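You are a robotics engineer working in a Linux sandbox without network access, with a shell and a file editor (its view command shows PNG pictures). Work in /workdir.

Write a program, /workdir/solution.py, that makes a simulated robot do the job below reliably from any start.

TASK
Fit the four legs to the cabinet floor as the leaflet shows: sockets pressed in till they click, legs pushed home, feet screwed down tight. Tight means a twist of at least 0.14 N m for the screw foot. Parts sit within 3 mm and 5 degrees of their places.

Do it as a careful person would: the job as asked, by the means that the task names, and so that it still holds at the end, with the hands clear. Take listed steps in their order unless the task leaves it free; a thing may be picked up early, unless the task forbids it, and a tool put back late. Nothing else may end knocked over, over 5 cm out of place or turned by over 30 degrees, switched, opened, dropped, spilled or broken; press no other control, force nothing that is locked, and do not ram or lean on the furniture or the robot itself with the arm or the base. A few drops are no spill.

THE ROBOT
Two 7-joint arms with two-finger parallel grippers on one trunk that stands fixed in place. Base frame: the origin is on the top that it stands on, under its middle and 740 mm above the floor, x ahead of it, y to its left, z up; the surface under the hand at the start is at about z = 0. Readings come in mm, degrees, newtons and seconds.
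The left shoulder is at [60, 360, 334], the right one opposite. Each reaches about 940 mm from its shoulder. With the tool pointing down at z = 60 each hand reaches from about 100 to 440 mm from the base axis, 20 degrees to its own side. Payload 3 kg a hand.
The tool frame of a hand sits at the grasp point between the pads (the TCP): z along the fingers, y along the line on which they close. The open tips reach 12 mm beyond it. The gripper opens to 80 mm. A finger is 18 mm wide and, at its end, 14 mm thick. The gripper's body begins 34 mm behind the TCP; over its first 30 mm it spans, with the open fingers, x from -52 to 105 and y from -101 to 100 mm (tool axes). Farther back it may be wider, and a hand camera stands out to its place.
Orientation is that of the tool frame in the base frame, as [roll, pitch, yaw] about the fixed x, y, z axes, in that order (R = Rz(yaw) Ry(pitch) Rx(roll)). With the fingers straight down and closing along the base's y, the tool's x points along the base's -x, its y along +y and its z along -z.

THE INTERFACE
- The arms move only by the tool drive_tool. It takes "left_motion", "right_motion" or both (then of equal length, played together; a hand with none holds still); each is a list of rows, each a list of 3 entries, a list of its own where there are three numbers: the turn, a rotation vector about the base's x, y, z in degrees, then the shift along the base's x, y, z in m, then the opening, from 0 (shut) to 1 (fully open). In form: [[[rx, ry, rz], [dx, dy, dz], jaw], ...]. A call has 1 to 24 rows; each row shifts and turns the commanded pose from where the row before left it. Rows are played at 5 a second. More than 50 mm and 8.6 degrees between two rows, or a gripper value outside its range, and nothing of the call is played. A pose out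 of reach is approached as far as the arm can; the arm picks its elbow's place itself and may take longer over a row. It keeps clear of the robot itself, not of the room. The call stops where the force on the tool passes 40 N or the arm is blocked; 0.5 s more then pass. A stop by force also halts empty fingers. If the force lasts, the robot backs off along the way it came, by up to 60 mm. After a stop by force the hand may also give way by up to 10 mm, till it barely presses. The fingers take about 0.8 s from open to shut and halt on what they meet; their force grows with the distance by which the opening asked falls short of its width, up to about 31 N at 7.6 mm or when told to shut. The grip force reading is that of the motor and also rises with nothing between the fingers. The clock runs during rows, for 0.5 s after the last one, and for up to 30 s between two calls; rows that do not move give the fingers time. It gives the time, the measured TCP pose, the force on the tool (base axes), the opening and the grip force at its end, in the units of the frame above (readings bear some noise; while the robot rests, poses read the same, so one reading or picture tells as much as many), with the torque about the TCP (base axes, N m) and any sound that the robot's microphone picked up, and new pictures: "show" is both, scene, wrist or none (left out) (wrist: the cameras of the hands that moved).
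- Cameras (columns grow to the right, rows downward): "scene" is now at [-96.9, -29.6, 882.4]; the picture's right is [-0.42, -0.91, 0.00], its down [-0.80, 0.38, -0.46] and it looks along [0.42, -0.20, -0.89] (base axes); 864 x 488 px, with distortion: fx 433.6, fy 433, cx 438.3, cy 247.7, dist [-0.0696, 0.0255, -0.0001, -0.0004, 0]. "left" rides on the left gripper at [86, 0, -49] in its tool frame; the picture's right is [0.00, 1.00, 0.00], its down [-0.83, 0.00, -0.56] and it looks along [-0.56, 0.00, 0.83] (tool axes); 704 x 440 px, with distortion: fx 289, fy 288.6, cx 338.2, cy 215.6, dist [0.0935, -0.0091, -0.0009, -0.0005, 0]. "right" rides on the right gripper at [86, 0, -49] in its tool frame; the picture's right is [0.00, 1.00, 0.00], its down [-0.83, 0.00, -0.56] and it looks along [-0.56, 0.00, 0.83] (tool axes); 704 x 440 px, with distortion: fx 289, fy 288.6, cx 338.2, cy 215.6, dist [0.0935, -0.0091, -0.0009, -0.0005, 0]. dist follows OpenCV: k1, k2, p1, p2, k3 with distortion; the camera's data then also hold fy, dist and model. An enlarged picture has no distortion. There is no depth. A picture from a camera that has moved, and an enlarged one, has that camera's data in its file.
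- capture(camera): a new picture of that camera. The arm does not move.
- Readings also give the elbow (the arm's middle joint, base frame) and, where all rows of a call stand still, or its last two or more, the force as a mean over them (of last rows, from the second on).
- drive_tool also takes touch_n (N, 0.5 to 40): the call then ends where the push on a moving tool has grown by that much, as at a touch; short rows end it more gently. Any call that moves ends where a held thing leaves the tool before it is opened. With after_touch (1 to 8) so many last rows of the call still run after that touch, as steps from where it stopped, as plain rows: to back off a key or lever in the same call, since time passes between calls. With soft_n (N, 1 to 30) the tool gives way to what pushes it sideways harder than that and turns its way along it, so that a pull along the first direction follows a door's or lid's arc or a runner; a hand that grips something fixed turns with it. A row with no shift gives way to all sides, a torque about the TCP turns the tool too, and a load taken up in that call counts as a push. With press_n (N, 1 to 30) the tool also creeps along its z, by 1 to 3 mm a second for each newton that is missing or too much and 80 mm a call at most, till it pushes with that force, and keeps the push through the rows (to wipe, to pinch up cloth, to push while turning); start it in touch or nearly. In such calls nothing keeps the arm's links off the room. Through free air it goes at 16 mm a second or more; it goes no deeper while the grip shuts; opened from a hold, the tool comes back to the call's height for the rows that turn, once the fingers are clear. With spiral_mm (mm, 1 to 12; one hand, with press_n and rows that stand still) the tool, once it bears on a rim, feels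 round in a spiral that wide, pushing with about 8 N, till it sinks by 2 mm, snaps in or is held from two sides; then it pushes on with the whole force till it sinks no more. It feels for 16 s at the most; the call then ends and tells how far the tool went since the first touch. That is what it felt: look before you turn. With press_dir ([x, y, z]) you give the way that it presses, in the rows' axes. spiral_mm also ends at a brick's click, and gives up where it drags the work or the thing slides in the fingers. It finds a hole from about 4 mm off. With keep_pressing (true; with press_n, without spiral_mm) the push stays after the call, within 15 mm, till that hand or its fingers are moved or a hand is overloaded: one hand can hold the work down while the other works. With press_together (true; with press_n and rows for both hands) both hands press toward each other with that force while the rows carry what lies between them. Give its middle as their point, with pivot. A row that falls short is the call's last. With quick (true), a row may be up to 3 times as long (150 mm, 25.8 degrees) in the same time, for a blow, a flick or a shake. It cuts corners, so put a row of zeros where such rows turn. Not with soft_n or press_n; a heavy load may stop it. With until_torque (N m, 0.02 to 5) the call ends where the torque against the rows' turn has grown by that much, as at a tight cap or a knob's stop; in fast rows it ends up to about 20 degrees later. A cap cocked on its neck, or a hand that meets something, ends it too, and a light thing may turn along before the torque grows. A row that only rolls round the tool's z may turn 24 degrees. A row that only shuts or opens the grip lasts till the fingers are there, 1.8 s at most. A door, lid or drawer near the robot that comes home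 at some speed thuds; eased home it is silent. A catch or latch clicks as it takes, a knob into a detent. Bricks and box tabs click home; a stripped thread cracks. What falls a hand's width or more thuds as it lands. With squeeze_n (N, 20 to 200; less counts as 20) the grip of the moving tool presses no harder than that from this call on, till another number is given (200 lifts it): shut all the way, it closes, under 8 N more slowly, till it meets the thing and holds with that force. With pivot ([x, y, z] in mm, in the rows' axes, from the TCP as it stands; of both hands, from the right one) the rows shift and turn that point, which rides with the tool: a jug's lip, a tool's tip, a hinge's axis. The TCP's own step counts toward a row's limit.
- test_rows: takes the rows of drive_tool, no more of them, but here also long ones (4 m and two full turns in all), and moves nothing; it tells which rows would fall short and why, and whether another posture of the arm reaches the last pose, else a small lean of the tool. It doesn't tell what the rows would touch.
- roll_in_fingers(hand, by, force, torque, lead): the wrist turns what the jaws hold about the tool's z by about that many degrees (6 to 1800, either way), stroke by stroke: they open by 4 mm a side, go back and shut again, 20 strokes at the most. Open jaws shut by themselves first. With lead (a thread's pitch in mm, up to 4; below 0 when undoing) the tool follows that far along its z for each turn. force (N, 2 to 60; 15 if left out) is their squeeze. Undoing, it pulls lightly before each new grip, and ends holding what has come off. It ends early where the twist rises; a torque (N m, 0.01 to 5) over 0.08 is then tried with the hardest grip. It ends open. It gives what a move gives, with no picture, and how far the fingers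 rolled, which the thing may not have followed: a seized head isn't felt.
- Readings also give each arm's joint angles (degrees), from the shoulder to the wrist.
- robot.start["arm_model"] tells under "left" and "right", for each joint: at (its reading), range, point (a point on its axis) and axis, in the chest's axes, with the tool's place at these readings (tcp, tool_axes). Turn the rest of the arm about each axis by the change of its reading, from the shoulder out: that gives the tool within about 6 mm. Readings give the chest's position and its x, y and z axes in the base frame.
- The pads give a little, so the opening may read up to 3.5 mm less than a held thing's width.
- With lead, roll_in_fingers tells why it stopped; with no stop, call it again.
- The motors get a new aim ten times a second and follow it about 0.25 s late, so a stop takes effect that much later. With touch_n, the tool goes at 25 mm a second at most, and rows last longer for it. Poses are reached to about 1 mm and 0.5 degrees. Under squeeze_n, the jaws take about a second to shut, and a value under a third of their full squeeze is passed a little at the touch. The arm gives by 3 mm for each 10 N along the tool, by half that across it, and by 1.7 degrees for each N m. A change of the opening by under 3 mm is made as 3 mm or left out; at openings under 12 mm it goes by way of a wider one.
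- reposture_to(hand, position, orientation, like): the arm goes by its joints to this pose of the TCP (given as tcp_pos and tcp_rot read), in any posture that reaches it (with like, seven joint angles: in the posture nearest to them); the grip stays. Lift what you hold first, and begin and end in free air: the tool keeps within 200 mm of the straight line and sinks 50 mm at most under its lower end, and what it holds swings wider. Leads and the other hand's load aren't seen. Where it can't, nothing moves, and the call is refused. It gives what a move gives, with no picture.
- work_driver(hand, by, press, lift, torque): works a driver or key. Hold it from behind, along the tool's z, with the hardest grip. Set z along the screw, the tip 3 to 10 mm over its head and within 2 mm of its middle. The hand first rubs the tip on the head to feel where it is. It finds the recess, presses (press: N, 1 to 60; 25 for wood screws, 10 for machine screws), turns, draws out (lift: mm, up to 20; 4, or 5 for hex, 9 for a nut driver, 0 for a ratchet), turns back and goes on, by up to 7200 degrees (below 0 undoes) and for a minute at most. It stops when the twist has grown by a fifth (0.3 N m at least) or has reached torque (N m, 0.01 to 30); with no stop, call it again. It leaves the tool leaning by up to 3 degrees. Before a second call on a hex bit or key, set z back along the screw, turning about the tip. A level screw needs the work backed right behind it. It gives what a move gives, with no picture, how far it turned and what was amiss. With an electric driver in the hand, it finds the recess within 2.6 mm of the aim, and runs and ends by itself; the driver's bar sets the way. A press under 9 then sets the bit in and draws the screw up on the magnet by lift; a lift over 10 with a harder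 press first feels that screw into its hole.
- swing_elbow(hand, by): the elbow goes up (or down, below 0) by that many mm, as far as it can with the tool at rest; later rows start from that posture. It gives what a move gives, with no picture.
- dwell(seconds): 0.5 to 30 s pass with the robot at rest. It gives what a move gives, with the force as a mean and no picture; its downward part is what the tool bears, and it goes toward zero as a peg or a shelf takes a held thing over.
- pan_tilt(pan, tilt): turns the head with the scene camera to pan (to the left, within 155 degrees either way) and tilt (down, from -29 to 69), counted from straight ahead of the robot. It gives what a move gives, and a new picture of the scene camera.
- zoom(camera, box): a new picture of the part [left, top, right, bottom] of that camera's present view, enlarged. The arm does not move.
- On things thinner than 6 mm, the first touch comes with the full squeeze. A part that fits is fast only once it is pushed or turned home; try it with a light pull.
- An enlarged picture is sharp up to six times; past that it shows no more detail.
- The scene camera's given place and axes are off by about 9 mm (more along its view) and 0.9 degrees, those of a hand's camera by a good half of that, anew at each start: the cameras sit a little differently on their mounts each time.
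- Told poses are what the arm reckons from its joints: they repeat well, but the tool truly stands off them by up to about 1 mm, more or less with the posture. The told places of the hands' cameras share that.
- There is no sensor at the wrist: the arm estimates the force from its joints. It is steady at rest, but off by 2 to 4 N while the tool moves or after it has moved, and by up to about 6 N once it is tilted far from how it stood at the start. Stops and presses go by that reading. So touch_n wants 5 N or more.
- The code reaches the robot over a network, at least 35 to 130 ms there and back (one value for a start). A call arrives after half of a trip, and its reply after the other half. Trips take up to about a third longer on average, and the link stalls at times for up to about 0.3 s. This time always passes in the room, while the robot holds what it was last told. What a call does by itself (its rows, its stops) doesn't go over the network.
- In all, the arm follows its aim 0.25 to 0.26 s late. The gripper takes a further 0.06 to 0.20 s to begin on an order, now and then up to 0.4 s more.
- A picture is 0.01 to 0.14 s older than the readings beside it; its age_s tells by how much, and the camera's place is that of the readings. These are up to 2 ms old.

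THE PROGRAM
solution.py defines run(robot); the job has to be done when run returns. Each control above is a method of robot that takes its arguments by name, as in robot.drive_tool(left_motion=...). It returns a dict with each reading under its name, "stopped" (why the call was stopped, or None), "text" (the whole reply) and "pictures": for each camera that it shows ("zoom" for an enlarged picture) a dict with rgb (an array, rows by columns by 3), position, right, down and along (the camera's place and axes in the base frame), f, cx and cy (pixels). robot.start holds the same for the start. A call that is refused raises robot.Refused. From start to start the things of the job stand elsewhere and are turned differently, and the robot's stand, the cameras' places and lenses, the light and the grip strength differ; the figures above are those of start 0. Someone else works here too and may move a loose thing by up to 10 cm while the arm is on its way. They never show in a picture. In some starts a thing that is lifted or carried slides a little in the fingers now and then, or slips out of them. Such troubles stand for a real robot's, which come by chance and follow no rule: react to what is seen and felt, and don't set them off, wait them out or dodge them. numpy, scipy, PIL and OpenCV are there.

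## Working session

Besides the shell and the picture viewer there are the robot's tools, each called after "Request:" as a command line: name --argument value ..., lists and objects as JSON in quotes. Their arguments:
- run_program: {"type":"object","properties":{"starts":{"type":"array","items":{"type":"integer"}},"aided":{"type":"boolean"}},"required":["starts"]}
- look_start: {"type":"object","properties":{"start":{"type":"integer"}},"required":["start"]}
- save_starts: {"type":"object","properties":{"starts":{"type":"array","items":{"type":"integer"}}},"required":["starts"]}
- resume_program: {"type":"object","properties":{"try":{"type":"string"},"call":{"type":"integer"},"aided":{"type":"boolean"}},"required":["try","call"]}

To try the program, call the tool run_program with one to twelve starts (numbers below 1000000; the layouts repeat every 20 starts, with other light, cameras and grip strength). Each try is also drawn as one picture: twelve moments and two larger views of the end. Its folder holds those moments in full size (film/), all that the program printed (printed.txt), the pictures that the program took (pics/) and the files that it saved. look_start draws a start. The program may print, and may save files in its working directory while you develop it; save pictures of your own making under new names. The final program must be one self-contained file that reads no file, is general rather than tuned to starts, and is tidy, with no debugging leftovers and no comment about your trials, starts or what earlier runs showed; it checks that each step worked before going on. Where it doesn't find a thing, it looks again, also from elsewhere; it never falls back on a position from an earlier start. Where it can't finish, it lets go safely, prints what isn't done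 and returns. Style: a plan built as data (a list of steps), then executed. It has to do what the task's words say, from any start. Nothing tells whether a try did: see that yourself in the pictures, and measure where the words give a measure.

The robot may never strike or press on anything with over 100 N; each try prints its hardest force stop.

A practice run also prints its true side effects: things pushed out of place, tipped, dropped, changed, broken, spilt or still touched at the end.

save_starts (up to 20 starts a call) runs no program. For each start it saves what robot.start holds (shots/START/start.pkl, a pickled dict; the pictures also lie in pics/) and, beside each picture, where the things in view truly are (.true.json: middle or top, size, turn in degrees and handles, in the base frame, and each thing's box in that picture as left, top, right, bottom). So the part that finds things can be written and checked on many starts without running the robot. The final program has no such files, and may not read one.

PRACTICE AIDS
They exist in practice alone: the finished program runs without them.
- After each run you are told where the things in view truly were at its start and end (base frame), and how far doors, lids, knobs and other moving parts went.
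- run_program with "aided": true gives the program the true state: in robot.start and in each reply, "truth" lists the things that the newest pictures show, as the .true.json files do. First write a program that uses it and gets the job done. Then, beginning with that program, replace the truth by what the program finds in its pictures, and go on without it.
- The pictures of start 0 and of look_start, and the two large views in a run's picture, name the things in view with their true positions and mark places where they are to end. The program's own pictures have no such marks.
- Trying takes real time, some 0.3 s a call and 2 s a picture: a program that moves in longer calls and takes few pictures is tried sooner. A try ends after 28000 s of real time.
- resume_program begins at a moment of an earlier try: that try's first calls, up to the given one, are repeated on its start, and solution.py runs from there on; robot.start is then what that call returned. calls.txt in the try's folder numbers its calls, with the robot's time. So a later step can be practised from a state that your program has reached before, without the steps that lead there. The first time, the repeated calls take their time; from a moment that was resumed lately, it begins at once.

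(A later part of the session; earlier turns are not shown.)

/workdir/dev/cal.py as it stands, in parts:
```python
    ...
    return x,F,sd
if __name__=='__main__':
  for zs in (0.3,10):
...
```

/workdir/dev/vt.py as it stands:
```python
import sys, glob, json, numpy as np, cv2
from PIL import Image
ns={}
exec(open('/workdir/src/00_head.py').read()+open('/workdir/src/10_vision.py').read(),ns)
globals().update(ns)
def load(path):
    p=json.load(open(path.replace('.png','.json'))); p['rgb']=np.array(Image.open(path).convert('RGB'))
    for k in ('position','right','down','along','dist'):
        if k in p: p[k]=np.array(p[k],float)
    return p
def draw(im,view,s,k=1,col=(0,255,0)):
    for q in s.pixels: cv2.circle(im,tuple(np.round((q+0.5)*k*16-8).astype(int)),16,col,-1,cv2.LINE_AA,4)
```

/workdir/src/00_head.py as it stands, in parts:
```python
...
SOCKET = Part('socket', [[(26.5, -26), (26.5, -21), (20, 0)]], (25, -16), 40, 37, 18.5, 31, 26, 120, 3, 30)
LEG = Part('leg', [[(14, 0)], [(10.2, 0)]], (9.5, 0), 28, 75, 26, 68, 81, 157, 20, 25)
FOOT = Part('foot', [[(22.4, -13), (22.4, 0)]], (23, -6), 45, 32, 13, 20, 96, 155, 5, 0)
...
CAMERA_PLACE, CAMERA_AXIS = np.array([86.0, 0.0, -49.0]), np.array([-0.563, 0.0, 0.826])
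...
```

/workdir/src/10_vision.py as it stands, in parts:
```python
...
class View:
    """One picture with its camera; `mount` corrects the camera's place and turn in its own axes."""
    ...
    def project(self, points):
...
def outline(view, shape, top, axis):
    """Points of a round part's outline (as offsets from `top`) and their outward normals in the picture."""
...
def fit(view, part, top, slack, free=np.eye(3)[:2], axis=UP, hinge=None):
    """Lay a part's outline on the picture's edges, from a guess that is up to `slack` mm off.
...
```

Request:
run_program --starts '[0]' --aided true

```text
start 0: the program crashed; ended at 15 s after 46 calls; force stops 0; side effects: none; picture: runs/017_start0/film.png
truly, at the start (base frame, mm): cabinet leg middle [426.0, 124.0, 62.0], turned -90.0 degrees; cabinet leg middle [426.0, 29.0, 62.0], turned -90.0 degrees; cabinet leg middle [426.0, -481.0, 62.0], turned -90.0 degrees; cabinet leg middle [426.0, -576.0, 62.0], turned -90.0 degrees; leg socket middle [216.0, 124.0, 44.0], turned -90.0 degrees; screw foot middle [321.0, 124.0, 35.0], turned -90.0 degrees; leg socket middle [216.0, 29.0, 44.0], turned -90.0 degrees; screw foot middle [321.0, 29.0, 35.0], turned -90.0 degrees; screw foot middle [321.0, -481.0, 35.0], turned -90.0 degrees; leg socket middle [216.0, -576.0, 44.0], turned -90.0 degrees; screw foot middle [321.0, -576.0, 35.0], turned -90.0 degrees; carton leaflet middle [626.0, -55.0, 133.0], turned 90.0 degrees; legs leaflet middle [589.0, -570.0, 133.0], turned -90.0 degrees; cabinet floor middle [321.0, -226.0, 22.0], turned -90.0 degrees; legs kit board middle [321.0, -226.0, 18.0], turned -90.0 degrees
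truly, at the end (base frame, mm): cabinet leg middle [426.0, 124.0, 62.0], turned -90.0 degrees; cabinet leg middle [426.0, 29.0, 62.0], turned -90.0 degrees; cabinet leg middle [426.0, -481.0, 62.0], turned -90.0 degrees; cabinet leg middle [426.0, -576.0, 62.0], turned -90.0 degrees; leg socket middle [216.0, 124.0, 44.0], turned -90.0 degrees; screw foot middle [321.0, 124.0, 35.0], turned -90.0 degrees; leg socket middle [216.0, 29.0, 44.0], turned -90.0 degrees; screw foot middle [321.0, 29.0, 35.0], turned -90.0 degrees; leg socket middle [216.0, -481.0, 44.0], turned -90.0 degrees; screw foot middle [321.0, -481.0, 35.0], turned -90.0 degrees; leg socket middle [216.0, -576.0, 44.0], turned -90.0 degrees; screw foot middle [321.0, -576.0, 35.0], turned -90.0 degrees; cabinet floor middle [321.0, -226.0, 22.0], turned -90.0 degrees; legs kit board middle [321.0, -226.0, 18.0], turned -90.0 degrees; legs leaflet middle [589.0, -570.0, 133.0], turned -90.0 degrees
Traceback (most recent call last):
  File "solution.py", line 309, in reposture
    self.call('reposture_to', hand=self.side, position=[float(a) for a in pos], like=[float(a) for a in like],
    ~~~~~~~~~^^^^^^^^^^^^^^^^^^^^^^^^^^^^^^^^^^^^^^^^^^^^^^^^^^^^^^^^^^^^^^^^^^^^^^^^^^^^^^^^^^^^^^^^^^^^^^^^^
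  File "solution.py", line 255, in call
    reply = getattr(self.robot, control)(**arguments)
  File "solution.py", line 672, in f
    try: r = getattr(s.r, name)(**k)
             ~~~~~~~~~~~~~~~~~~^^^^^
Refused: it found no way there; nothing moved

During handling of the above exception, another exception occurred:

Traceback (most recent call last):
  File "solution.py", line 702, in run
    if like: R.reposture(np.array(pos, float), tool_turn(yaw), like)
             ~~~~~~~~~~~^^^^^^^^^^^^^^^^^^^^^^^^^^^^^^^^^^^^^^^^^^^^
  File "solution.py", line 312, in reposture
    raise Failed(f'the {self.side} arm finds no way to {np.round(pos)}: {refusal}')
<run_path>.Failed: the right arm finds no way to [ 280. -640.  380.]: it found no way there; nothing moved
```

```bash
cd /workdir && cut -c1-250 runs/017_start0/log.txt | sed 's/t: [0-9.]* | //' | cut -c1-200; grep -E "^# touch" runs/016_start*/log.txt | grep socket
```

```text
1 drive L 4  t 1.4 [479.1, -80.4, 360.3] [-180.0, 0.0, -179.9] F [-1.0, -0.1, -1.3] Tz 0.05 w 79.9 q [ 43   9   4 102  -1  68  47]
2 repos L 0  t 3.8 [349.5, 380.4, 359.7] [179.8, 0.1, -180.0] F [0.6, -1.0, 1.2] Tz -0.01 w 79.9 q [ -4 -50   0 157   0  73  -4]
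3 drive R 5  t 5.4 [369.8, -490.3, 380.1] [179.9, 0.0, -179.9] F [-1.4, 1.2, 1.3] Tz -0.08 w 79.9 q [-27 -41   3 148   2  72 -25]
4 repos R 0  t 7.7 [279.9, -640.0, 379.5] [-179.9, 0.1, 134.8] F [-1.3, -0.3, 3.1] Tz 0.05 w 79.9 q [ 22 -70 -51 142 -47  95  38]
# park22 [ 21.8 -69.5 -50.7 141.5 -46.9  95.4  38. ]
5 repos L 0  t 11.0 [250.9, -356.0, 231.3] [179.8, -0.1, 105.0] F [0.6, -0.6, 0.5] Tz 0.16 w 79.9 q [76 41 -1 73  0 66  0]
# -180 left hand would fall short: row 13, 14, 15, 16, 17, 18, 19, 20 (row 13: the arm would meet the robot's body; short by 6.0 mm and 0.0 degrees; no clear posture reaches the last pose from here; i
# -165 every row is in reach
# -150 every row is in reach
# -135 every row is in reach
# -120 every row is in reach
# -105 every row is in reach
# -90 every row is in reach
# -75 every row is in reach
# -60 every row is in reach
# -45 every row is in reach
# -30 left hand would fall short: row 13, 14, 15, 16, 17, 18, 19, 20 (row 13: the arm would meet the robot's body; short by 6.0 mm and 0.0 degrees; no clear posture reaches the last pose from here; it
# -15 left hand would fall short: row 13, 14, 15, 16, 17, 18, 19, 20 (row 13: the arm would meet the robot's body; short by 6.0 mm and 0.0 degrees; no clear posture reaches the last pose from here; it
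# 0 left hand would fall short: row 13, 14, 15, 16, 17, 18, 19, 20 (row 13: the arm would meet the robot's body; short by 6.0 mm and 0.0 degrees; no clear posture reaches the last pose from here; it d
# 15 every row is in reach
# 30 every row is in reach
# 45 left hand would fall short: row 16, 17, 18, 19, 20 (row 16: the arm would meet the robot's body; short by 4.0 mm and 0.0 degrees; no clear posture reaches the last pose from here; it does with th
# 60 left hand would fall short: row 15, 16, 17, 18, 19, 20 (row 15: the arm would meet the robot's body; short by 12.0 mm and 0.0 degrees; no clear posture reaches the last pose from here; it does wi
# 75 left hand would fall short: row 15, 16, 17, 18, 19, 20 (row 15: the arm would meet the robot's body; short by 12.0 mm and 0.0 degrees; no clear posture reaches the last pose from here; it does wi
# 90 left hand would fall short: row 1, 2, 6, 15, 16, 17, 18, 19, 20 (row 1: the arm would meet the other arm; short by 0.0 mm and 13.0 degrees; no clear posture reaches the last pose from here; it do
6 repos R 0  t 13.3 [300.0, -639.4, 360.2] [180.0, 0.0, 140.1] F [-1.7, 1.5, 2.2] Tz -0.09 w 79.9 q [  0 -46 -41 145 -29  75  17]
# q1=0 [  0.  -45.8 -41.4 145.  -29.4  74.7  16.8]
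7 repos L 0  t 14.0 [250.8, -356.0, 231.1] [179.8, -0.1, 105.0] F [0.6, -0.4, 0.4] Tz 0.16 w 79.9 q [76 41 -1 73  0 66  0]
# -180 left hand would fall short: row 13, 14, 15, 16, 17, 18, 19, 20 (row 13: the arm would meet the robot's body; short by 6.0 mm and 0.0 degrees; no clear posture reaches the last pose from here; i
# -165 every row is in reach
# -150 every row is in reach
# -135 every row is in reach
# -120 every row is in reach
# -105 every row is in reach
# -90 every row is in reach
# -75 every row is in reach
# -60 every row is in reach
# -45 every row is in reach
# -30 left hand would fall short: row 13, 14, 15, 16, 17, 18, 19, 20 (row 13: the arm would meet the robot's body; short by 6.0 mm and 0.0 degrees; no clear posture reaches the last pose from here; it
# -15 left hand would fall short: row 13, 14, 15, 16, 17, 18, 19, 20 (row 13: the arm would meet the robot's body; short by 6.0 mm and 0.0 degrees; no clear posture reaches the last pose from here; it
# 0 left hand would fall short: row 13, 14, 15, 16, 17, 18, 19, 20 (row 13: the arm would meet the robot's body; short by 6.0 mm and 0.0 degrees; no clear posture reaches the last pose from here; it d
# 15 every row is in reach
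# 30 every row is in reach
# 45 left hand would fall short: row 16, 17, 18, 19, 20 (row 16: the arm would meet the robot's body; short by 4.0 mm and 0.0 degrees; no clear posture reaches the last pose from here; it does with th
# 60 left hand would fall short: row 15, 16, 17, 18, 19, 20 (row 15: the arm would meet the robot's body; short by 12.0 mm and 0.0 degrees; no clear posture reaches the last pose from here; it does wi
# 75 left hand would fall short: row 15, 16, 17, 18, 19, 20 (row 15: the arm would meet the robot's body; short by 12.0 mm and 0.0 degrees; no clear posture reaches the last pose from here; it does wi
# 90 left hand would fall short: row 15, 16, 17, 18, 19, 20 (row 15: the arm would meet the robot's body; short by 12.0 mm and 0.0 degrees; no clear posture reaches the last pose from here; it does wi
8 reposture_to REFUSED it found no way there; nothing moved
runs/016_start0/log.txt:# touch socket far left depth 2.9 off [ 0.1  0.2 -2.9]
runs/016_start0/log.txt:# touch socket far right depth 1.3 off [-0.2 -0.2 -1.3]
runs/016_start0/log.txt:# touch socket near left depth 0.3 off [-0.1 -0.1 -0.3]
runs/016_start1/log.txt:# touch socket far left depth -0.0 off [ 0.4 -0.7  0. ]
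runs/016_start1/log.txt:# touch socket far right depth 3.1 off [ 0.3  0.1 -3.1]
runs/016_start1/log.txt:# touch socket near left depth 4.1 off [-0.1  0.1 -4.1]
runs/016_start1/log.txt:# touch socket near right depth 5.3 off [-0.3  0.1 -5.3]
runs/016_start3/log.txt:# touch socket far left depth 4.3 off [ 0.5  0.2 -4.3]
runs/016_start3/log.txt:# touch socket far right depth 3.9 off [-0.   0.2 -3.9]
runs/016_start3/log.txt:# touch socket near left depth 2.8 off [ 0.6 -0.2 -2.8]
runs/016_start6/log.txt:# touch socket far left depth 3.4 off [-0.2  0.1 -3.4]
runs/016_start6/log.txt:# touch socket far right depth 2.0 off [ 0.3  0.4 -2. ]
runs/016_start6/log.txt:# touch socket near left depth 4.5 off [-0.  -0.3 -4.5]
runs/016_start6/log.txt:# touch socket near right depth 4.4 off [-0.8  0.6 -4.4]
```

```bash
cd /workdir && sed -n '/STEP fit_part/,$p' runs/016_start6/log.txt | grep -E 'STEP|capture' | sed 's/\.0//g' | awk '/STEP/{printf "\n%s %s %s %s%s:", $3,$4,$5,$6,$7; next} {n=split($0,a,";"); for(i=1;i<=n;i++) if (a[i] ~ /socket.*, 3[89]\]/) {match(a[i],/\[[^]]*\]/); printf " %s", substr(a[i],RSTART,RLENGTH)}}'; echo; grep -h -A1 -E "^# HELD" runs/016_start6/log.txt | grep HELD | head -0; python3 - <<'E'
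import pickle, numpy as np, glob
np.set_printoptions(precision=1,suppress=True)
for d in sorted(glob.glob('/workdir/runs/016_*')):
    f=open(d+'/held.pkl','rb'); out=[]
    while True:
        try: h=pickle.load(f)
        except EOFError: break
        L={'socket':37,'leg':75,'foot':32}[h['part']]
        c=h['pos']+h['R']@(h['top']-h['axis']*L/2)
        t=min((t for t in h['truth'] if h['part'] in t['name']),key=lambda t:np.linalg.norm(np.array(t['centre'])-c))
        out.append(f"{h['part'][0]}{h['side'][0]} {h['R'].T@(np.array(t['centre'])-c)} t{t['tilt']}")
    print(d[-10:],*out)
print(t)
E
```

```text
fit_part right socket farleft: [441, -96, 39]
fit_part right socket farright: [441, -356, 39]
fit_part left socket nearleft: [301, -96, 39]
fit_part left socket nearright: [302, -357, 39]
fit_part left leg nearleft: [301, -97, 39] [301, -97, 39]
fit_part left leg nearright: [302, -357, 39] [302, -357, 39]
fit_part right leg farleft: [441, -97, 39] [441, -96, 39]
fit_part right leg farright: [442, -356, 39] [442, -357, 39]
fit_part right foot farleft: [441, -97, 39]
run_down right far left: [442, -96, 38]
fit_part right foot farright: [442, -356, 39]
run_down right far right: [443, -356, 38]
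fit_part left foot nearleft: [302, -96, 39]
run_down left near left: [303, -97, 38]
fit_part left foot nearright: [303, -357, 39]
run_down left near right: [303, -357, 39]
tighten left near left: [303, -97, 39] [303, -97, 39]
tighten left far left: [443, -97, 39] [443, -97, 39]
tighten right near right: [304, -357, 39] [304, -357, 39]
tighten right far right: [444, -357, 39] [444, -357, 39]
finish   :
016_start0 sr [ 1.4 -0.9 -0.9] t1 sr [-0.7 -0.3 -0. ] t0 sl [ 3.4  0.1 -0.4] t0 sl [ 1.5 -0.6 -1.4] t1
016_start1 sr [ 0.5 -0.   0.3] t1 sr [ 0.4 -0.7  1. ] t0 sl [-0.3  0.   0.3] t0 sl [ 0.4  0.  -0.5] t1 ll [-0.4 -0.1 -0.2] t0 ll [0.5 0.4 0.3] t0 lr [ 1.7  0.2 -0.1] t0 lr [ 1.2 -0.6  0.2] t0 fr [ 0.6 -0.1  0. ] t0 fr [ 0.8 -0.6  0.4] t0 fl [0.4 0.4 0.4] t0 fl [ 0.1  0.6 -0.1] t0
016_start3 sr [0.9 0.3 0.6] t1 sr [ 1.4 -0.4  0.8] t0 sl [ 1.1 -0.4  1. ] t0 sl [ 1.1 -0.2  0.8] t0
016_start6 sr [ 0.2 -0.1  0.5] t1 sr [-0.3 -0.4  0.6] t0 sl [ 0.7 -0.2  0.6] t0 sl [0.8 0.1 1.2] t1 ll [0.7 0.7 0.2] t0 ll [1.1 0.1 1. ] t0 lr [0.3 0.3 0.9] t0 lr [ 0.1 -0.   1. ] t1 fr [-0.4  0.2  0.6] t0 fr [-0.   0.   0.5] t0 fl [0.1 0.5 0.7] t0 fl [-0.1  0.2  0.9] t1
{'name': 'screw foot', 'centre': [302.0, -357.0, 170.0], 'size': [45.0, 45.0, 32.0], 'yaw': -114.0, 'tilt': 1, 'foot_top_z': [154.0, 187.0]}
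```

```bash
cd /workdir && sed -n '/STEP fit_part left socket near left/,/STEP fit_part left socket near right/p' runs/016_start0/log.txt | grep -v '# held' | cut -c1-330 | sed 's/drive //'; ls runs/016_start0/pics/*png | tail -8
```

```text
# STEP fit_part left socket near left
73 R 3  t 101.3 [380.6, -355.7, 205.4] [-179.9, 0.0, -179.3] F [-0.1, 0.5, -0.1] Tz 0.02 w 54.0 q [  0 -29   1 168   0  41   0]
74 repos R 0  t 103.5 [279.9, -640.3, 380.1] [179.9, 0.2, 135.1] F [0.5, 1.1, 2.6] Tz -0.08 w 54.0 q [ 22 -70 -51 142 -47  95  38]
75 repos L 0  t 105.7 [310.8, 83.5, 255.5] [179.9, -20.2, 132.3] F [-0.9, 0.5, 1.4] Tz 0.01 w 79.9 q [ 46 -12   2 142   0  71   0]
76 capture left foot [321.0, 124.0, 35.0] y-90.0 t0; foot [321.0, 29.0, 35.0] y-90.0 t0;
# stock [('socket', array([216.3, 123.2,  61.6]), np.float64(1.0)), ('socket', array([216.5,  28.6,  61.6]), np.float64(1.0)), ('foot', array([320.9, 123.5,  50.6]), np.float64(1.0)), ('foot', array([321.2,  28.8,  50.6]), np.float64(1.0)), ('leg', array([426.2,  28.5,  98.6]), np.float64(0.99)), ('leg', array([426.1, 123.6,  98
77 repos L 0  t 107.8 [220.2, 116.7, 205.7] [-179.8, -8.1, 123.5] F [-1.4, -0.6, 1.4] Tz -0.04 w 79.9 q [ 38 -32  21 167  14  52 -10]
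78 L 3  t 108.9 [220.1, 117.3, 144.4] [179.9, -7.9, 123.5] F [-0.1, 0.6, 1.5] Tz 0.14 w 79.9 q [ 37 -20  23 170  13  37  -9]
79 capture left socket [216.0, 124.0, 44.0] y-90.0 t0;
# sight socket [216.3 123.2  61.6] [215.9 123.   61.6] 1.0
80 L 3  t 110.1 [216.3, 123.1, 86.3] [179.8, -7.9, 123.5] F [-1.8, -0.7, 0.6] Tz 0.07 w 64.1 q [ 33  -6  26 171   7  22  -5]
81 L 3  t 111.3 [215.7, 122.9, 56.0] [180.0, -8.0, 123.1] F [0.0, 0.4, 1.5] Tz 0.07 w 64.1 q [ 30   3  25 170  -7  15   4]
82 L 1  t 112.4 [215.6, 122.9, 56.0] [180.0, -8.0, 123.1] F [-0.1, 0.5, 1.7] Tz 0.07 w 39.6 q [ 30   3  25 170  -7  15   4]
83 L 4  t 113.8 [215.7, 122.6, 150.3] [-179.9, -8.1, 123.1] F [0.1, 0.5, -1.0] Tz 0.04 w 39.6 q [ 36 -23  26 171  16  39 -11]
84 L 7  t 115.7 [258.2, -111.0, 151.0] [180.0, -7.9, 112.7] F [0.6, 0.0, 0.2] Tz -0.01 w 38.9 q [ 35  16  32 129 -12  46   8]
85 capture left socket [257.0, -108.0, 139.0] y-108.0 t0;
# sight hole [250.9 -95.7  30.6] [251.2 -97.3  30.6] 1.0
# HELD socket expected centre [ 258.2 -111.1  138.1]
86 L 4  t 117.2 [250.9, -97.2, 67.2] [180.0, -7.9, 112.7] F [-0.3, 0.6, 1.2] Tz 0.34 w 38.9 q [ 39  25  27 132 -20  35  14]
87 L 6 {'touch_n': 6} t 118.5 [251.0, -97.4, 61.7] [180.0, -7.9, 112.8] F [-0.3, 0.6, 1.7] Tz 0.17 w 38.9 q [ 39  26  26 131 -21  35  15] stopped in row 4 (left hand): the force on the tool changed by as much as was asked; the commanded pose now lies on the row's line, as far along as th
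# touch socket near left depth 0.3 off [-0.1 -0.1 -0.3]
88 L 3 {'press_n': 30, 'spiral_mm': 4} t 122.1 [252.5, -99.4, 49.9] [179.9, -8.4, 113.1] F [-0.7, 1.0, 2.4] Tz 0.12 w 38.5 q [ 40  28  25 130 -22  35  16] the left tool went since the first touch: [1.6, -2.0, -11.9] heard: snap stopped in row 3 (left hand): it sank and bears again, or is held from two sides; the commanded 
# spiral 12.1 [  1.4  -2.1 -12.1]
89 L 8 {'press_n': 30} t 124.3 [252.6, -99.7, 49.7] [179.8, -8.4, 113.1] F [-5.1, 10.8, 29.5] Tz 0.17 w 38.5 q [ 40  28  25 130 -22  35  16]
# pressed 12.3 [  1.5  -2.4 -12.3]
90 L 1  t 126.1 [252.5, -99.6, 49.7] [179.9, -8.3, 113.1] F [-0.2, -0.7, 1.5] Tz 0.1 w 53.6 q [ 40  28  25 130 -22  35  16]
91 L 3  t 127.2 [252.6, -99.5, 103.8] [179.9, -8.3, 113.1] F [-0.6, -0.7, -0.3] Tz 0.04 w 53.6 q [ 37  20  30 131 -16  40  12]
92 L 3  t 128.4 [247.2, -88.4, 148.1] [179.8, -0.1, 112.7] F [0.3, -0.1, -0.7] Tz 0.0 w 53.6 q [ 33   9  33 140 -10  33   7]
93 capture left socket [251.0, -96.0, 39.0] y-110.0 t0;
# height socket near left [-0.4 -0.1  0.1] 0.98
# STEP fit_part left socket near right
runs/016_start0/pics/075_right.png
runs/016_start0/pics/088_right.png
runs/016_start0/pics/093_left.png
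runs/016_start0/pics/096_left.png
runs/016_start0/pics/103_left.png
runs/016_start0/pics/113_left.png
runs/016_start0/pics/117_left.png
runs/016_start0/pics/123_left.png
```

```bash
cd /workdir && cat > dev/inhand.py <<'E'
from vt import *
import pickle
np.set_printoptions(precision=1,suppress=True,linewidth=200)
def samples(pattern):
    for d in sorted(glob.glob(pattern)):
        try: f=open(d+'/held.pkl','rb')
        except OSError: continue
        cams={p:json.load(open(p)) for p in glob.glob(d+'/pics/*.json') if 'true' not in p}
        k=0
        while True:
            try: h=pickle.load(f)
            except EOFError: break
            eye=h['pos']+h['R']@CAMERA_PLACE
            c=sorted((p for p in cams if h['side'] in p and np.linalg.norm(np.array(cams[p]['position'])-eye)<0.8),key=lambda p:np.linalg.norm(np.array(cams[p]['position'])-eye))
            if c: yield d,h,c[0].replace('.json','.png')
def overlay(view,shape,top,axis,k=1):
    im=np.clip((view.rgb/255)**0.6*255,0,255).astype(np.uint8).copy()
    off,n=outline(view,shape,top,axis)
    for q in view.project(top+off): cv2.circle(im,tuple(np.round(q*16).astype(int)),14,(0,255,0),-1,cv2.LINE_AA,4)
    return im
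if __name__=='__main__':
    HELD={'socket':SOCKET.shape+[[(14.3,0)]],'leg':[[(14,0),(14,-75)],[(10.2,0)]],'foot':[[(22.4,-13),(22.4,0)]]}
    ims=[]
    for d,h,p in samples('/workdir/runs/016_start[06]'):
        v=View(load(p),h['mount'])
        ims.append(overlay(v,HELD[h['part']],h['pos']+h['R']@h['top'],h['R']@h['axis'])[140:,140:540])
    ims=[ims[i] for i in (0,1,2,3,6,8,9,10,11,12,14,15)]
    Image.fromarray(np.vstack([np.hstack(ims[i:i+4]) for i in (0,4,8)])).save('/tmp/m.png')
E
cd dev && python3 inhand.py
```

```text
Traceback (most recent call last):
  File "/workdir/dev/inhand.py", line 27, in <module>
    ims=[ims[i] for i in (0,1,2,3,6,8,9,10,11,12,14,15)]
         ~~~^^^
IndexError: list index out of range
```

View /tmp/m.png

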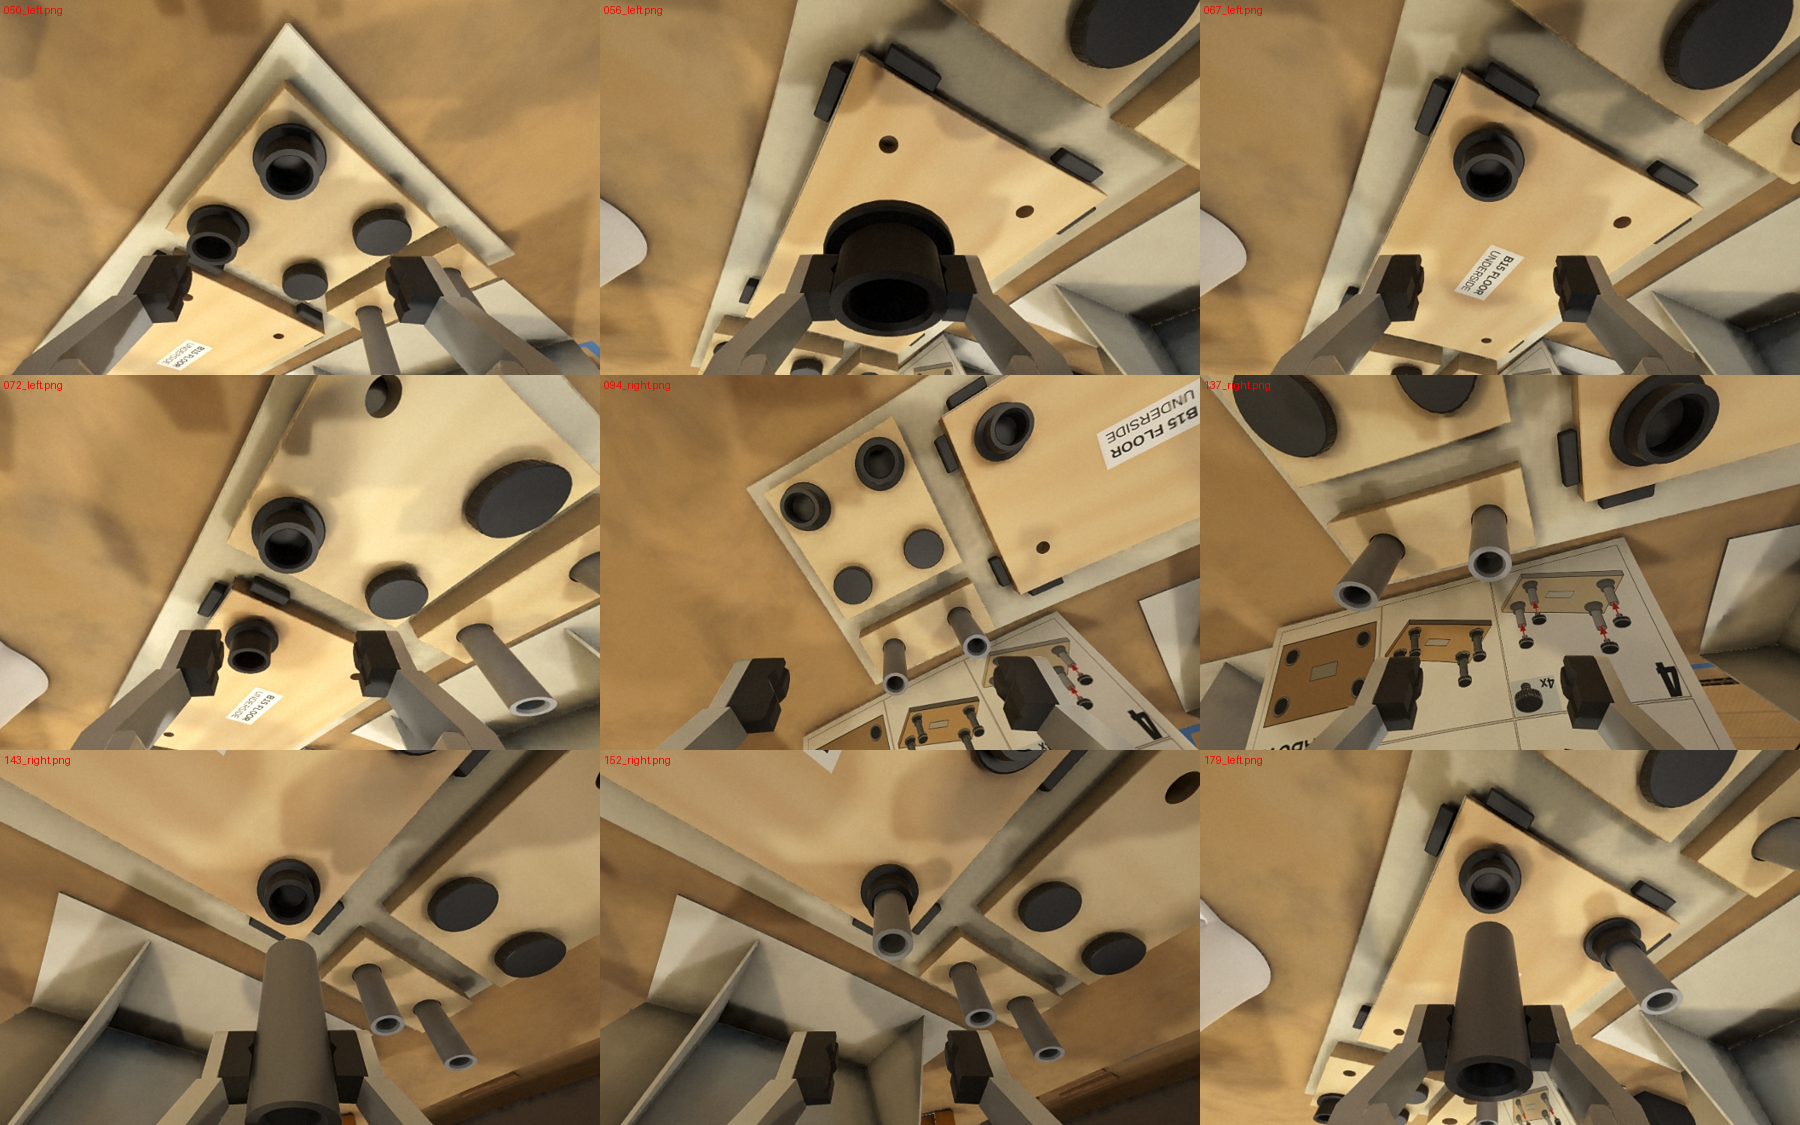

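```bash
cd /workdir/dev && python3 - <<'E'
from vt import *
import pickle
for s in range(0,20,3):
    st=pickle.load(open(f'/workdir/shots/{s}/start.pkl','rb'))
    for h in ('left','right'):
        R=Rot.from_euler('xyz',st[h+'_tcp_rot'],degrees=True); p=st['pictures'][h]
        print(s,h,np.round(R.inv().apply(np.array(p['position'])-st[h+'_tcp_pos']),1),np.round(R.inv().apply(p['along']),3),p['f'],p['rgb'].shape)
E
ls /workdir/runs/016_start6/pics | wc -l; grep -c capture /workdir/runs/016_start6/log.txt
```

```text
0 left [ 86.2  -0.6 -49.2] [-0.563  0.     0.826] 289.0 (440, 704, 3)
0 right [ 86.2  -0.4 -49. ] [-0.563 -0.001  0.827] 289.0 (440, 704, 3)
3 left [ 85.6  -0.1 -49.3] [-0.563 -0.     0.826] 289.0 (440, 704, 3)
3 right [ 85.9  -0.3 -48.8] [-0.562  0.001  0.827] 289.0 (440, 704, 3)
6 left [ 85.5  -0.6 -49.2] [-0.56   0.     0.828] 289.0 (440, 704, 3)
6 right [ 86.2  -0.  -48.9] [-0.56  -0.001  0.828] 289.0 (440, 704, 3)
9 left [ 85.3   0.1 -49.1] [-0.563  0.     0.826] 289.0 (440, 704, 3)
9 right [ 85.6  -0.  -48.9] [-0.564  0.001  0.826] 289.0 (440, 704, 3)
12 left [ 86.4   0.2 -48.9] [-0.561 -0.001  0.828] 289.0 (440, 704, 3)
12 right [ 86.2   0.1 -48.8] [-0.561 -0.002  0.828] 289.0 (440, 704, 3)
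15 left [ 85.6   0.3 -48.9] [-0.562  0.001  0.827] 289.0 (440, 704, 3)
15 right [ 85.7   0.2 -48.9] [-0.563 -0.     0.827] 289.0 (440, 704, 3)
18 left [ 85.4  -0.1 -48.9] [-0.563  0.001  0.826] 289.0 (440, 704, 3)
18 right [ 85.7  -0.4 -49. ] [-0.563  0.     0.826] 289.0 (440, 704, 3)
126
60
```

```bash
cd /workdir/dev && sed -i 's/-eye)<0.8)/-eye)<3)/' inhand.py && python3 inhand.py
```

```text
(no output)
```

View /tmp/m.png

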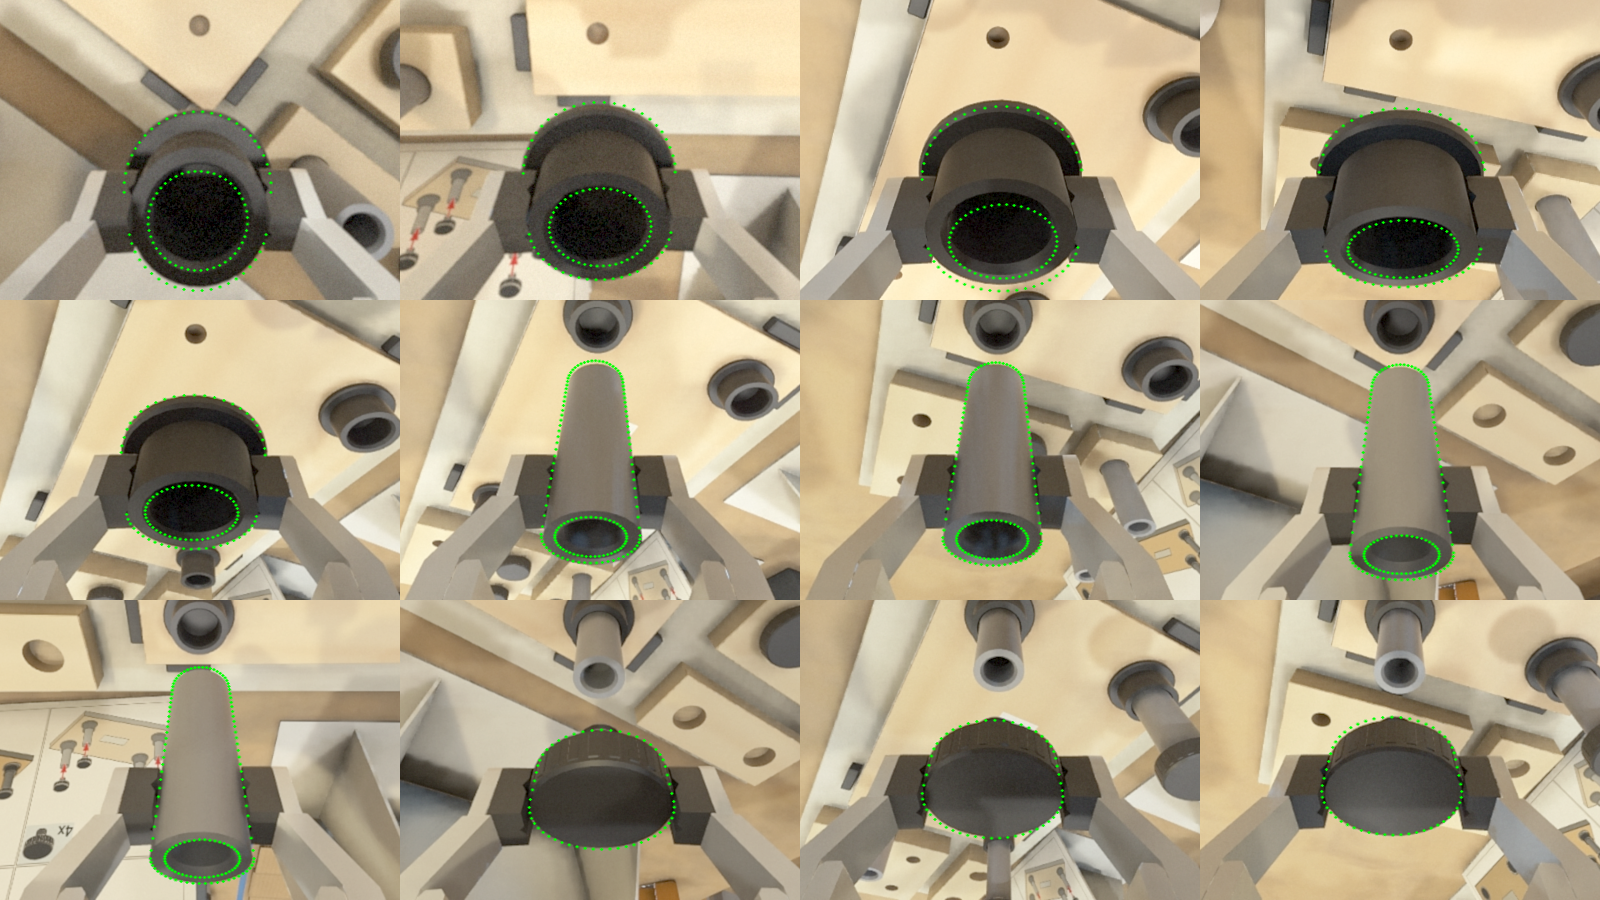

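```bash
cd /workdir/dev && cat > ih2.py <<'E'
from inhand import *
import time
HELD={'socket':SOCKET._replace(shape=SOCKET.shape+[[(14.3,0)]]),'leg':LEG._replace(shape=[[(14,0),(14,-75)],[(10.2,0)]]),'foot':FOOT}
rng=np.random.default_rng(0)
def inhand(v,part,pos,R,top,axis):
    best=None
    for dz,lean in ((0,0),(5,0),(0,10),(0,-10),(5,10),(5,-10)):
        sw=Rot.from_euler('y',lean,degrees=True)
        s=fit(v,part,pos+R@sw.apply(top+[0,0,dz]),3.0,free=R.T,axis=R@sw.apply(axis),hinge=R[:,1])
        if best is None or s.share>best.share+0.02: best=s
    return best
for d,h,p in samples('/workdir/runs/01[56]_start*'):
    v=View(load(p),h['mount']); part=HELD[h['part']]; R=h['R']; pos=h['pos']
    c=pos+R@(h['top']-h['axis']*part.length/2)
    t=min((t for t in h['truth'] if h['part'] in t['name']),key=lambda t:np.linalg.norm(np.array(t['centre'])-c))
    t0=time.time(); s=inhand(v,part,pos,R,h['top'],h['axis']); t0=time.time()-t0
    c2=s.top-s.axis*part.length/2
    lean=np.degrees(np.cross(R@h['axis'],s.axis)@R[:,1])
    bad=0
    for k in range(6):
        sw=Rot.from_euler('y',rng.uniform(-14,14),degrees=True)
        s2=inhand(v,part,pos,R,sw.apply(h['top']+[rng.uniform(-3,3),0,rng.uniform(-8,1)]),sw.apply(h['axis']))
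        bad+=np.linalg.norm(s2.top-s2.axis*part.length-s.top+s.axis*part.length)>1
    print(d[-10:],h['part'][:4],h['side'][0],'true-prior',R.T@(t['centre']-c),'true-fit',R.T@(t['centre']-c2),'lean %.1f'%lean,'t',t['tilt'],'share %.2f'%s.share,'bad',bad,'%.2fs'%t0)
E
python3 ih2.py | sort -k2,2 -s
```

```text
016_start1 foot r true-prior [ 0.6 -0.1  0. ] true-fit [-0.9  0.7  1. ] lean 1.6 t 0 share 0.73 bad 0 0.09s
016_start1 foot r true-prior [ 0.8 -0.6  0.4] true-fit [ 0.1 -0.3  0.8] lean 1.2 t 0 share 0.80 bad 1 0.06s
016_start1 foot l true-prior [0.4 0.4 0.4] true-fit [ 0.3 -0.2  1.1] lean 1.1 t 0 share 0.75 bad 0 0.08s
016_start1 foot l true-prior [ 0.1  0.6 -0.1] true-fit [0.7 0.  0.8] lean 0.5 t 0 share 0.88 bad 0 0.08s
016_start6 foot r true-prior [-0.4  0.2  0.6] true-fit [-0.6  0.6  0.5] lean 1.2 t 0 share 0.73 bad 1 0.09s
016_start6 foot r true-prior [-0.   0.   0.5] true-fit [ 1.6  0.3 -0.4] lean 0.3 t 0 share 0.71 bad 1 0.08s
016_start6 foot l true-prior [0.1 0.5 0.7] true-fit [0.1 0.4 0.4] lean 1.2 t 0 share 0.65 bad 5 0.09s
016_start6 foot l true-prior [-0.1  0.2  0.9] true-fit [ 0.8 -0.4  0.7] lean 0.7 t 1 share 0.73 bad 1 0.08s
015_start1 leg r true-prior [ 1.8 -0.   0.3] true-fit [1.5 0.3 0.8] lean -0.5 t 1 share 0.57 bad 2 0.16s
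015_start1 leg r true-prior [ 1.8 -0.5  0.1] true-fit [ 1.7  0.5 -0.6] lean -2.4 t 0 share 0.51 bad 6 0.18s
015_start1 leg l true-prior [-0.1  0.2  0.1] true-fit [ 1.  -0.6  0.1] lean -0.4 t 0 share 0.93 bad 1 0.18s
015_start1 leg l true-prior [ 0.5 -0.   0.1] true-fit [ 1.6 -1.   0.1] lean -0.2 t 0 share 0.84 bad 0 0.09s
015_start4 leg r true-prior [0.2 0.2 0. ] true-fit [ 1.   0.7 -0.2] lean -0.8 t 1 share 0.67 bad 2 0.18s
015_start4 leg r true-prior [-0.2 -0.   0.6] true-fit [0.9 0.1 0.4] lean -0.5 t 0 share 0.84 bad 1 0.16s
015_start4 leg l true-prior [ 0.9  0.1 -0.1] true-fit [ 2.5 -0.7 -0.6] lean -0.4 t 0 share 0.90 bad 2 0.12s
015_start4 leg l true-prior [ 1.4 -0.  -0.4] true-fit [ 2.4 -0.8 -0.7] lean -0.0 t 0 share 0.79 bad 0 0.16s
016_start1 leg l true-prior [-0.4 -0.1 -0.2] true-fit [ 1.  -0.6  0.6] lean -0.3 t 0 share 0.96 bad 0 0.14s
016_start1 leg l true-prior [0.5 0.4 0.3] true-fit [ 1.2 -0.2  0.6] lean -0.3 t 0 share 0.83 bad 0 0.16s
016_start1 leg r true-prior [ 1.7  0.2 -0.1] true-fit [1.5 0.5 0.6] lean -0.9 t 0 share 0.56 bad 2 0.11s
016_start1 leg r true-prior [ 1.2 -0.6  0.2] true-fit [ 1.3 -0.1  0.9] lean -0.7 t 0 share 0.61 bad 1 0.15s
016_start6 leg l true-prior [0.7 0.7 0.2] true-fit [2.1 0.2 0.2] lean -0.4 t 0 share 0.92 bad 0 0.13s
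016_start6 leg l true-prior [1.1 0.1 1. ] true-fit [1.8 0.1 0.7] lean -0.4 t 0 share 0.83 bad 0 0.15s
016_start6 leg r true-prior [0.3 0.3 0.9] true-fit [ 1.9  0.4 -0. ] lean -0.2 t 0 share 0.76 bad 1 0.12s
016_start6 leg r true-prior [ 0.1 -0.   1. ] true-fit [1.5 0.3 0.5] lean -0.3 t 1 share 0.81 bad 2 0.17s
015_start0 sock l true-prior [ 1.   0.2 -0.7] true-fit [ 1.6  0.9 -1.1] lean -1.9 t 1 share 0.45 bad 5 0.14s
015_start1 sock l true-prior [ 0.2 -0.4  0.5] true-fit [ 1.5 -0.8 -0.1] lean -1.6 t 0 share 0.48 bad 5 0.10s
015_start1 sock l true-prior [ 1.  -0.3 -0.5] true-fit [ 3.4 -1.  -2.5] lean 1.3 t 0 share 0.67 bad 3 0.14s
015_start1 sock r true-prior [ 1.1 -0.2  1.2] true-fit [ 2.1  0.4 -1. ] lean -0.2 t 0 share 0.52 bad 3 0.14s
015_start1 sock r true-prior [0.2 0.2 1.5] true-fit [0.5 0.6 0.7] lean -2.4 t 1 share 0.45 bad 6 0.15s
015_start2 sock l true-prior [-1.  -0.  -0.1] true-fit [ 0.4  1.3 -2.1] lean 4.4 t 0 share 0.49 bad 5 0.13s
015_start4 sock l true-prior [0.9 0.3 0.3] true-fit [-0.3 -0.3  1.8] lean 3.7 t 0 share 0.53 bad 5 0.15s
015_start4 sock l true-prior [ 0.3 -0.7 -0.3] true-fit [ 2.4 -1.3 -2.8] lean 2.3 t 0 share 0.55 bad 5 0.15s
015_start4 sock r true-prior [ 0.8  0.  -0.1] true-fit [ 0.6  0.4 -0.2] lean -2.3 t 0 share 0.59 bad 1 0.14s
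015_start4 sock r true-prior [0.1 0.6 1.3] true-fit [ 0.7  0.7 -0.1] lean -1.7 t 1 share 0.56 bad 2 0.13s
016_start0 sock r true-prior [ 1.4 -0.9 -0.9] true-fit [-0.5 -1.4 -0.8] lean -4.2 t 1 share 0.57 bad 3 0.16s
016_start0 sock r true-prior [-0.7 -0.3 -0. ] true-fit [ 0.5 -0.  -0.6] lean -2.3 t 0 share 0.58 bad 2 0.14s
016_start0 sock l true-prior [ 3.4  0.1 -0.4] true-fit [ 3.7  0.6 -4.4] lean 0.5 t 0 share 0.59 bad 4 0.09s
016_start0 sock l true-prior [ 1.5 -0.6 -1.4] true-fit [ 5.8 -0.  -5.5] lean -1.3 t 1 share 0.54 bad 6 0.14s
016_start1 sock r true-prior [ 0.5 -0.   0.3] true-fit [-2.1  0.7  2.6] lean -4.1 t 1 share 0.51 bad 1 0.16s
016_start1 sock r true-prior [ 0.4 -0.7  1. ] true-fit [1.8 0.2 0.6] lean -1.7 t 0 share 0.47 bad 4 0.16s
016_start1 sock l true-prior [-0.3  0.   0.3] true-fit [ 2.5 -0.5 -2.4] lean 0.8 t 0 share 0.67 bad 3 0.16s
016_start1 sock l true-prior [ 0.4  0.  -0.5] true-fit [ 3.2 -0.5 -2.7] lean 1.0 t 1 share 0.65 bad 6 0.12s
016_start3 sock r true-prior [0.9 0.3 0.6] true-fit [-0.9 -0.5  2.1] lean -3.2 t 1 share 0.45 bad 4 0.11s
016_start3 sock r true-prior [ 1.4 -0.4  0.8] true-fit [ 1.  -0.9  1.7] lean -2.8 t 0 share 0.54 bad 2 0.14s
016_start3 sock l true-prior [ 1.1 -0.4  1. ] true-fit [ 1.  -0.4  0.4] lean 1.1 t 0 share 0.52 bad 5 0.14s
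016_start3 sock l true-prior [ 1.1 -0.2  0.8] true-fit [ 3.6 -0.5 -3.3] lean 1.0 t 0 share 0.67 bad 5 0.11s
016_start6 sock r true-prior [ 0.2 -0.1  0.5] true-fit [ 0.  -0.1  0.5] lean -2.0 t 1 share 0.60 bad 0 0.14s
016_start6 sock r true-prior [-0.3 -0.4  0.6] true-fit [ 1.9  0.3 -0.7] lean -1.8 t 0 share 0.45 bad 3 0.15s
016_start6 sock l true-prior [ 0.7 -0.2  0.6] true-fit [ 3.4 -0.7 -3.3] lean 1.1 t 0 share 0.66 bad 2 0.14s
016_start6 sock l true-prior [0.8 0.1 1.2] true-fit [ 4.  -0.1 -2.3] lean 1.0 t 1 share 0.63 bad 4 0.09s
```

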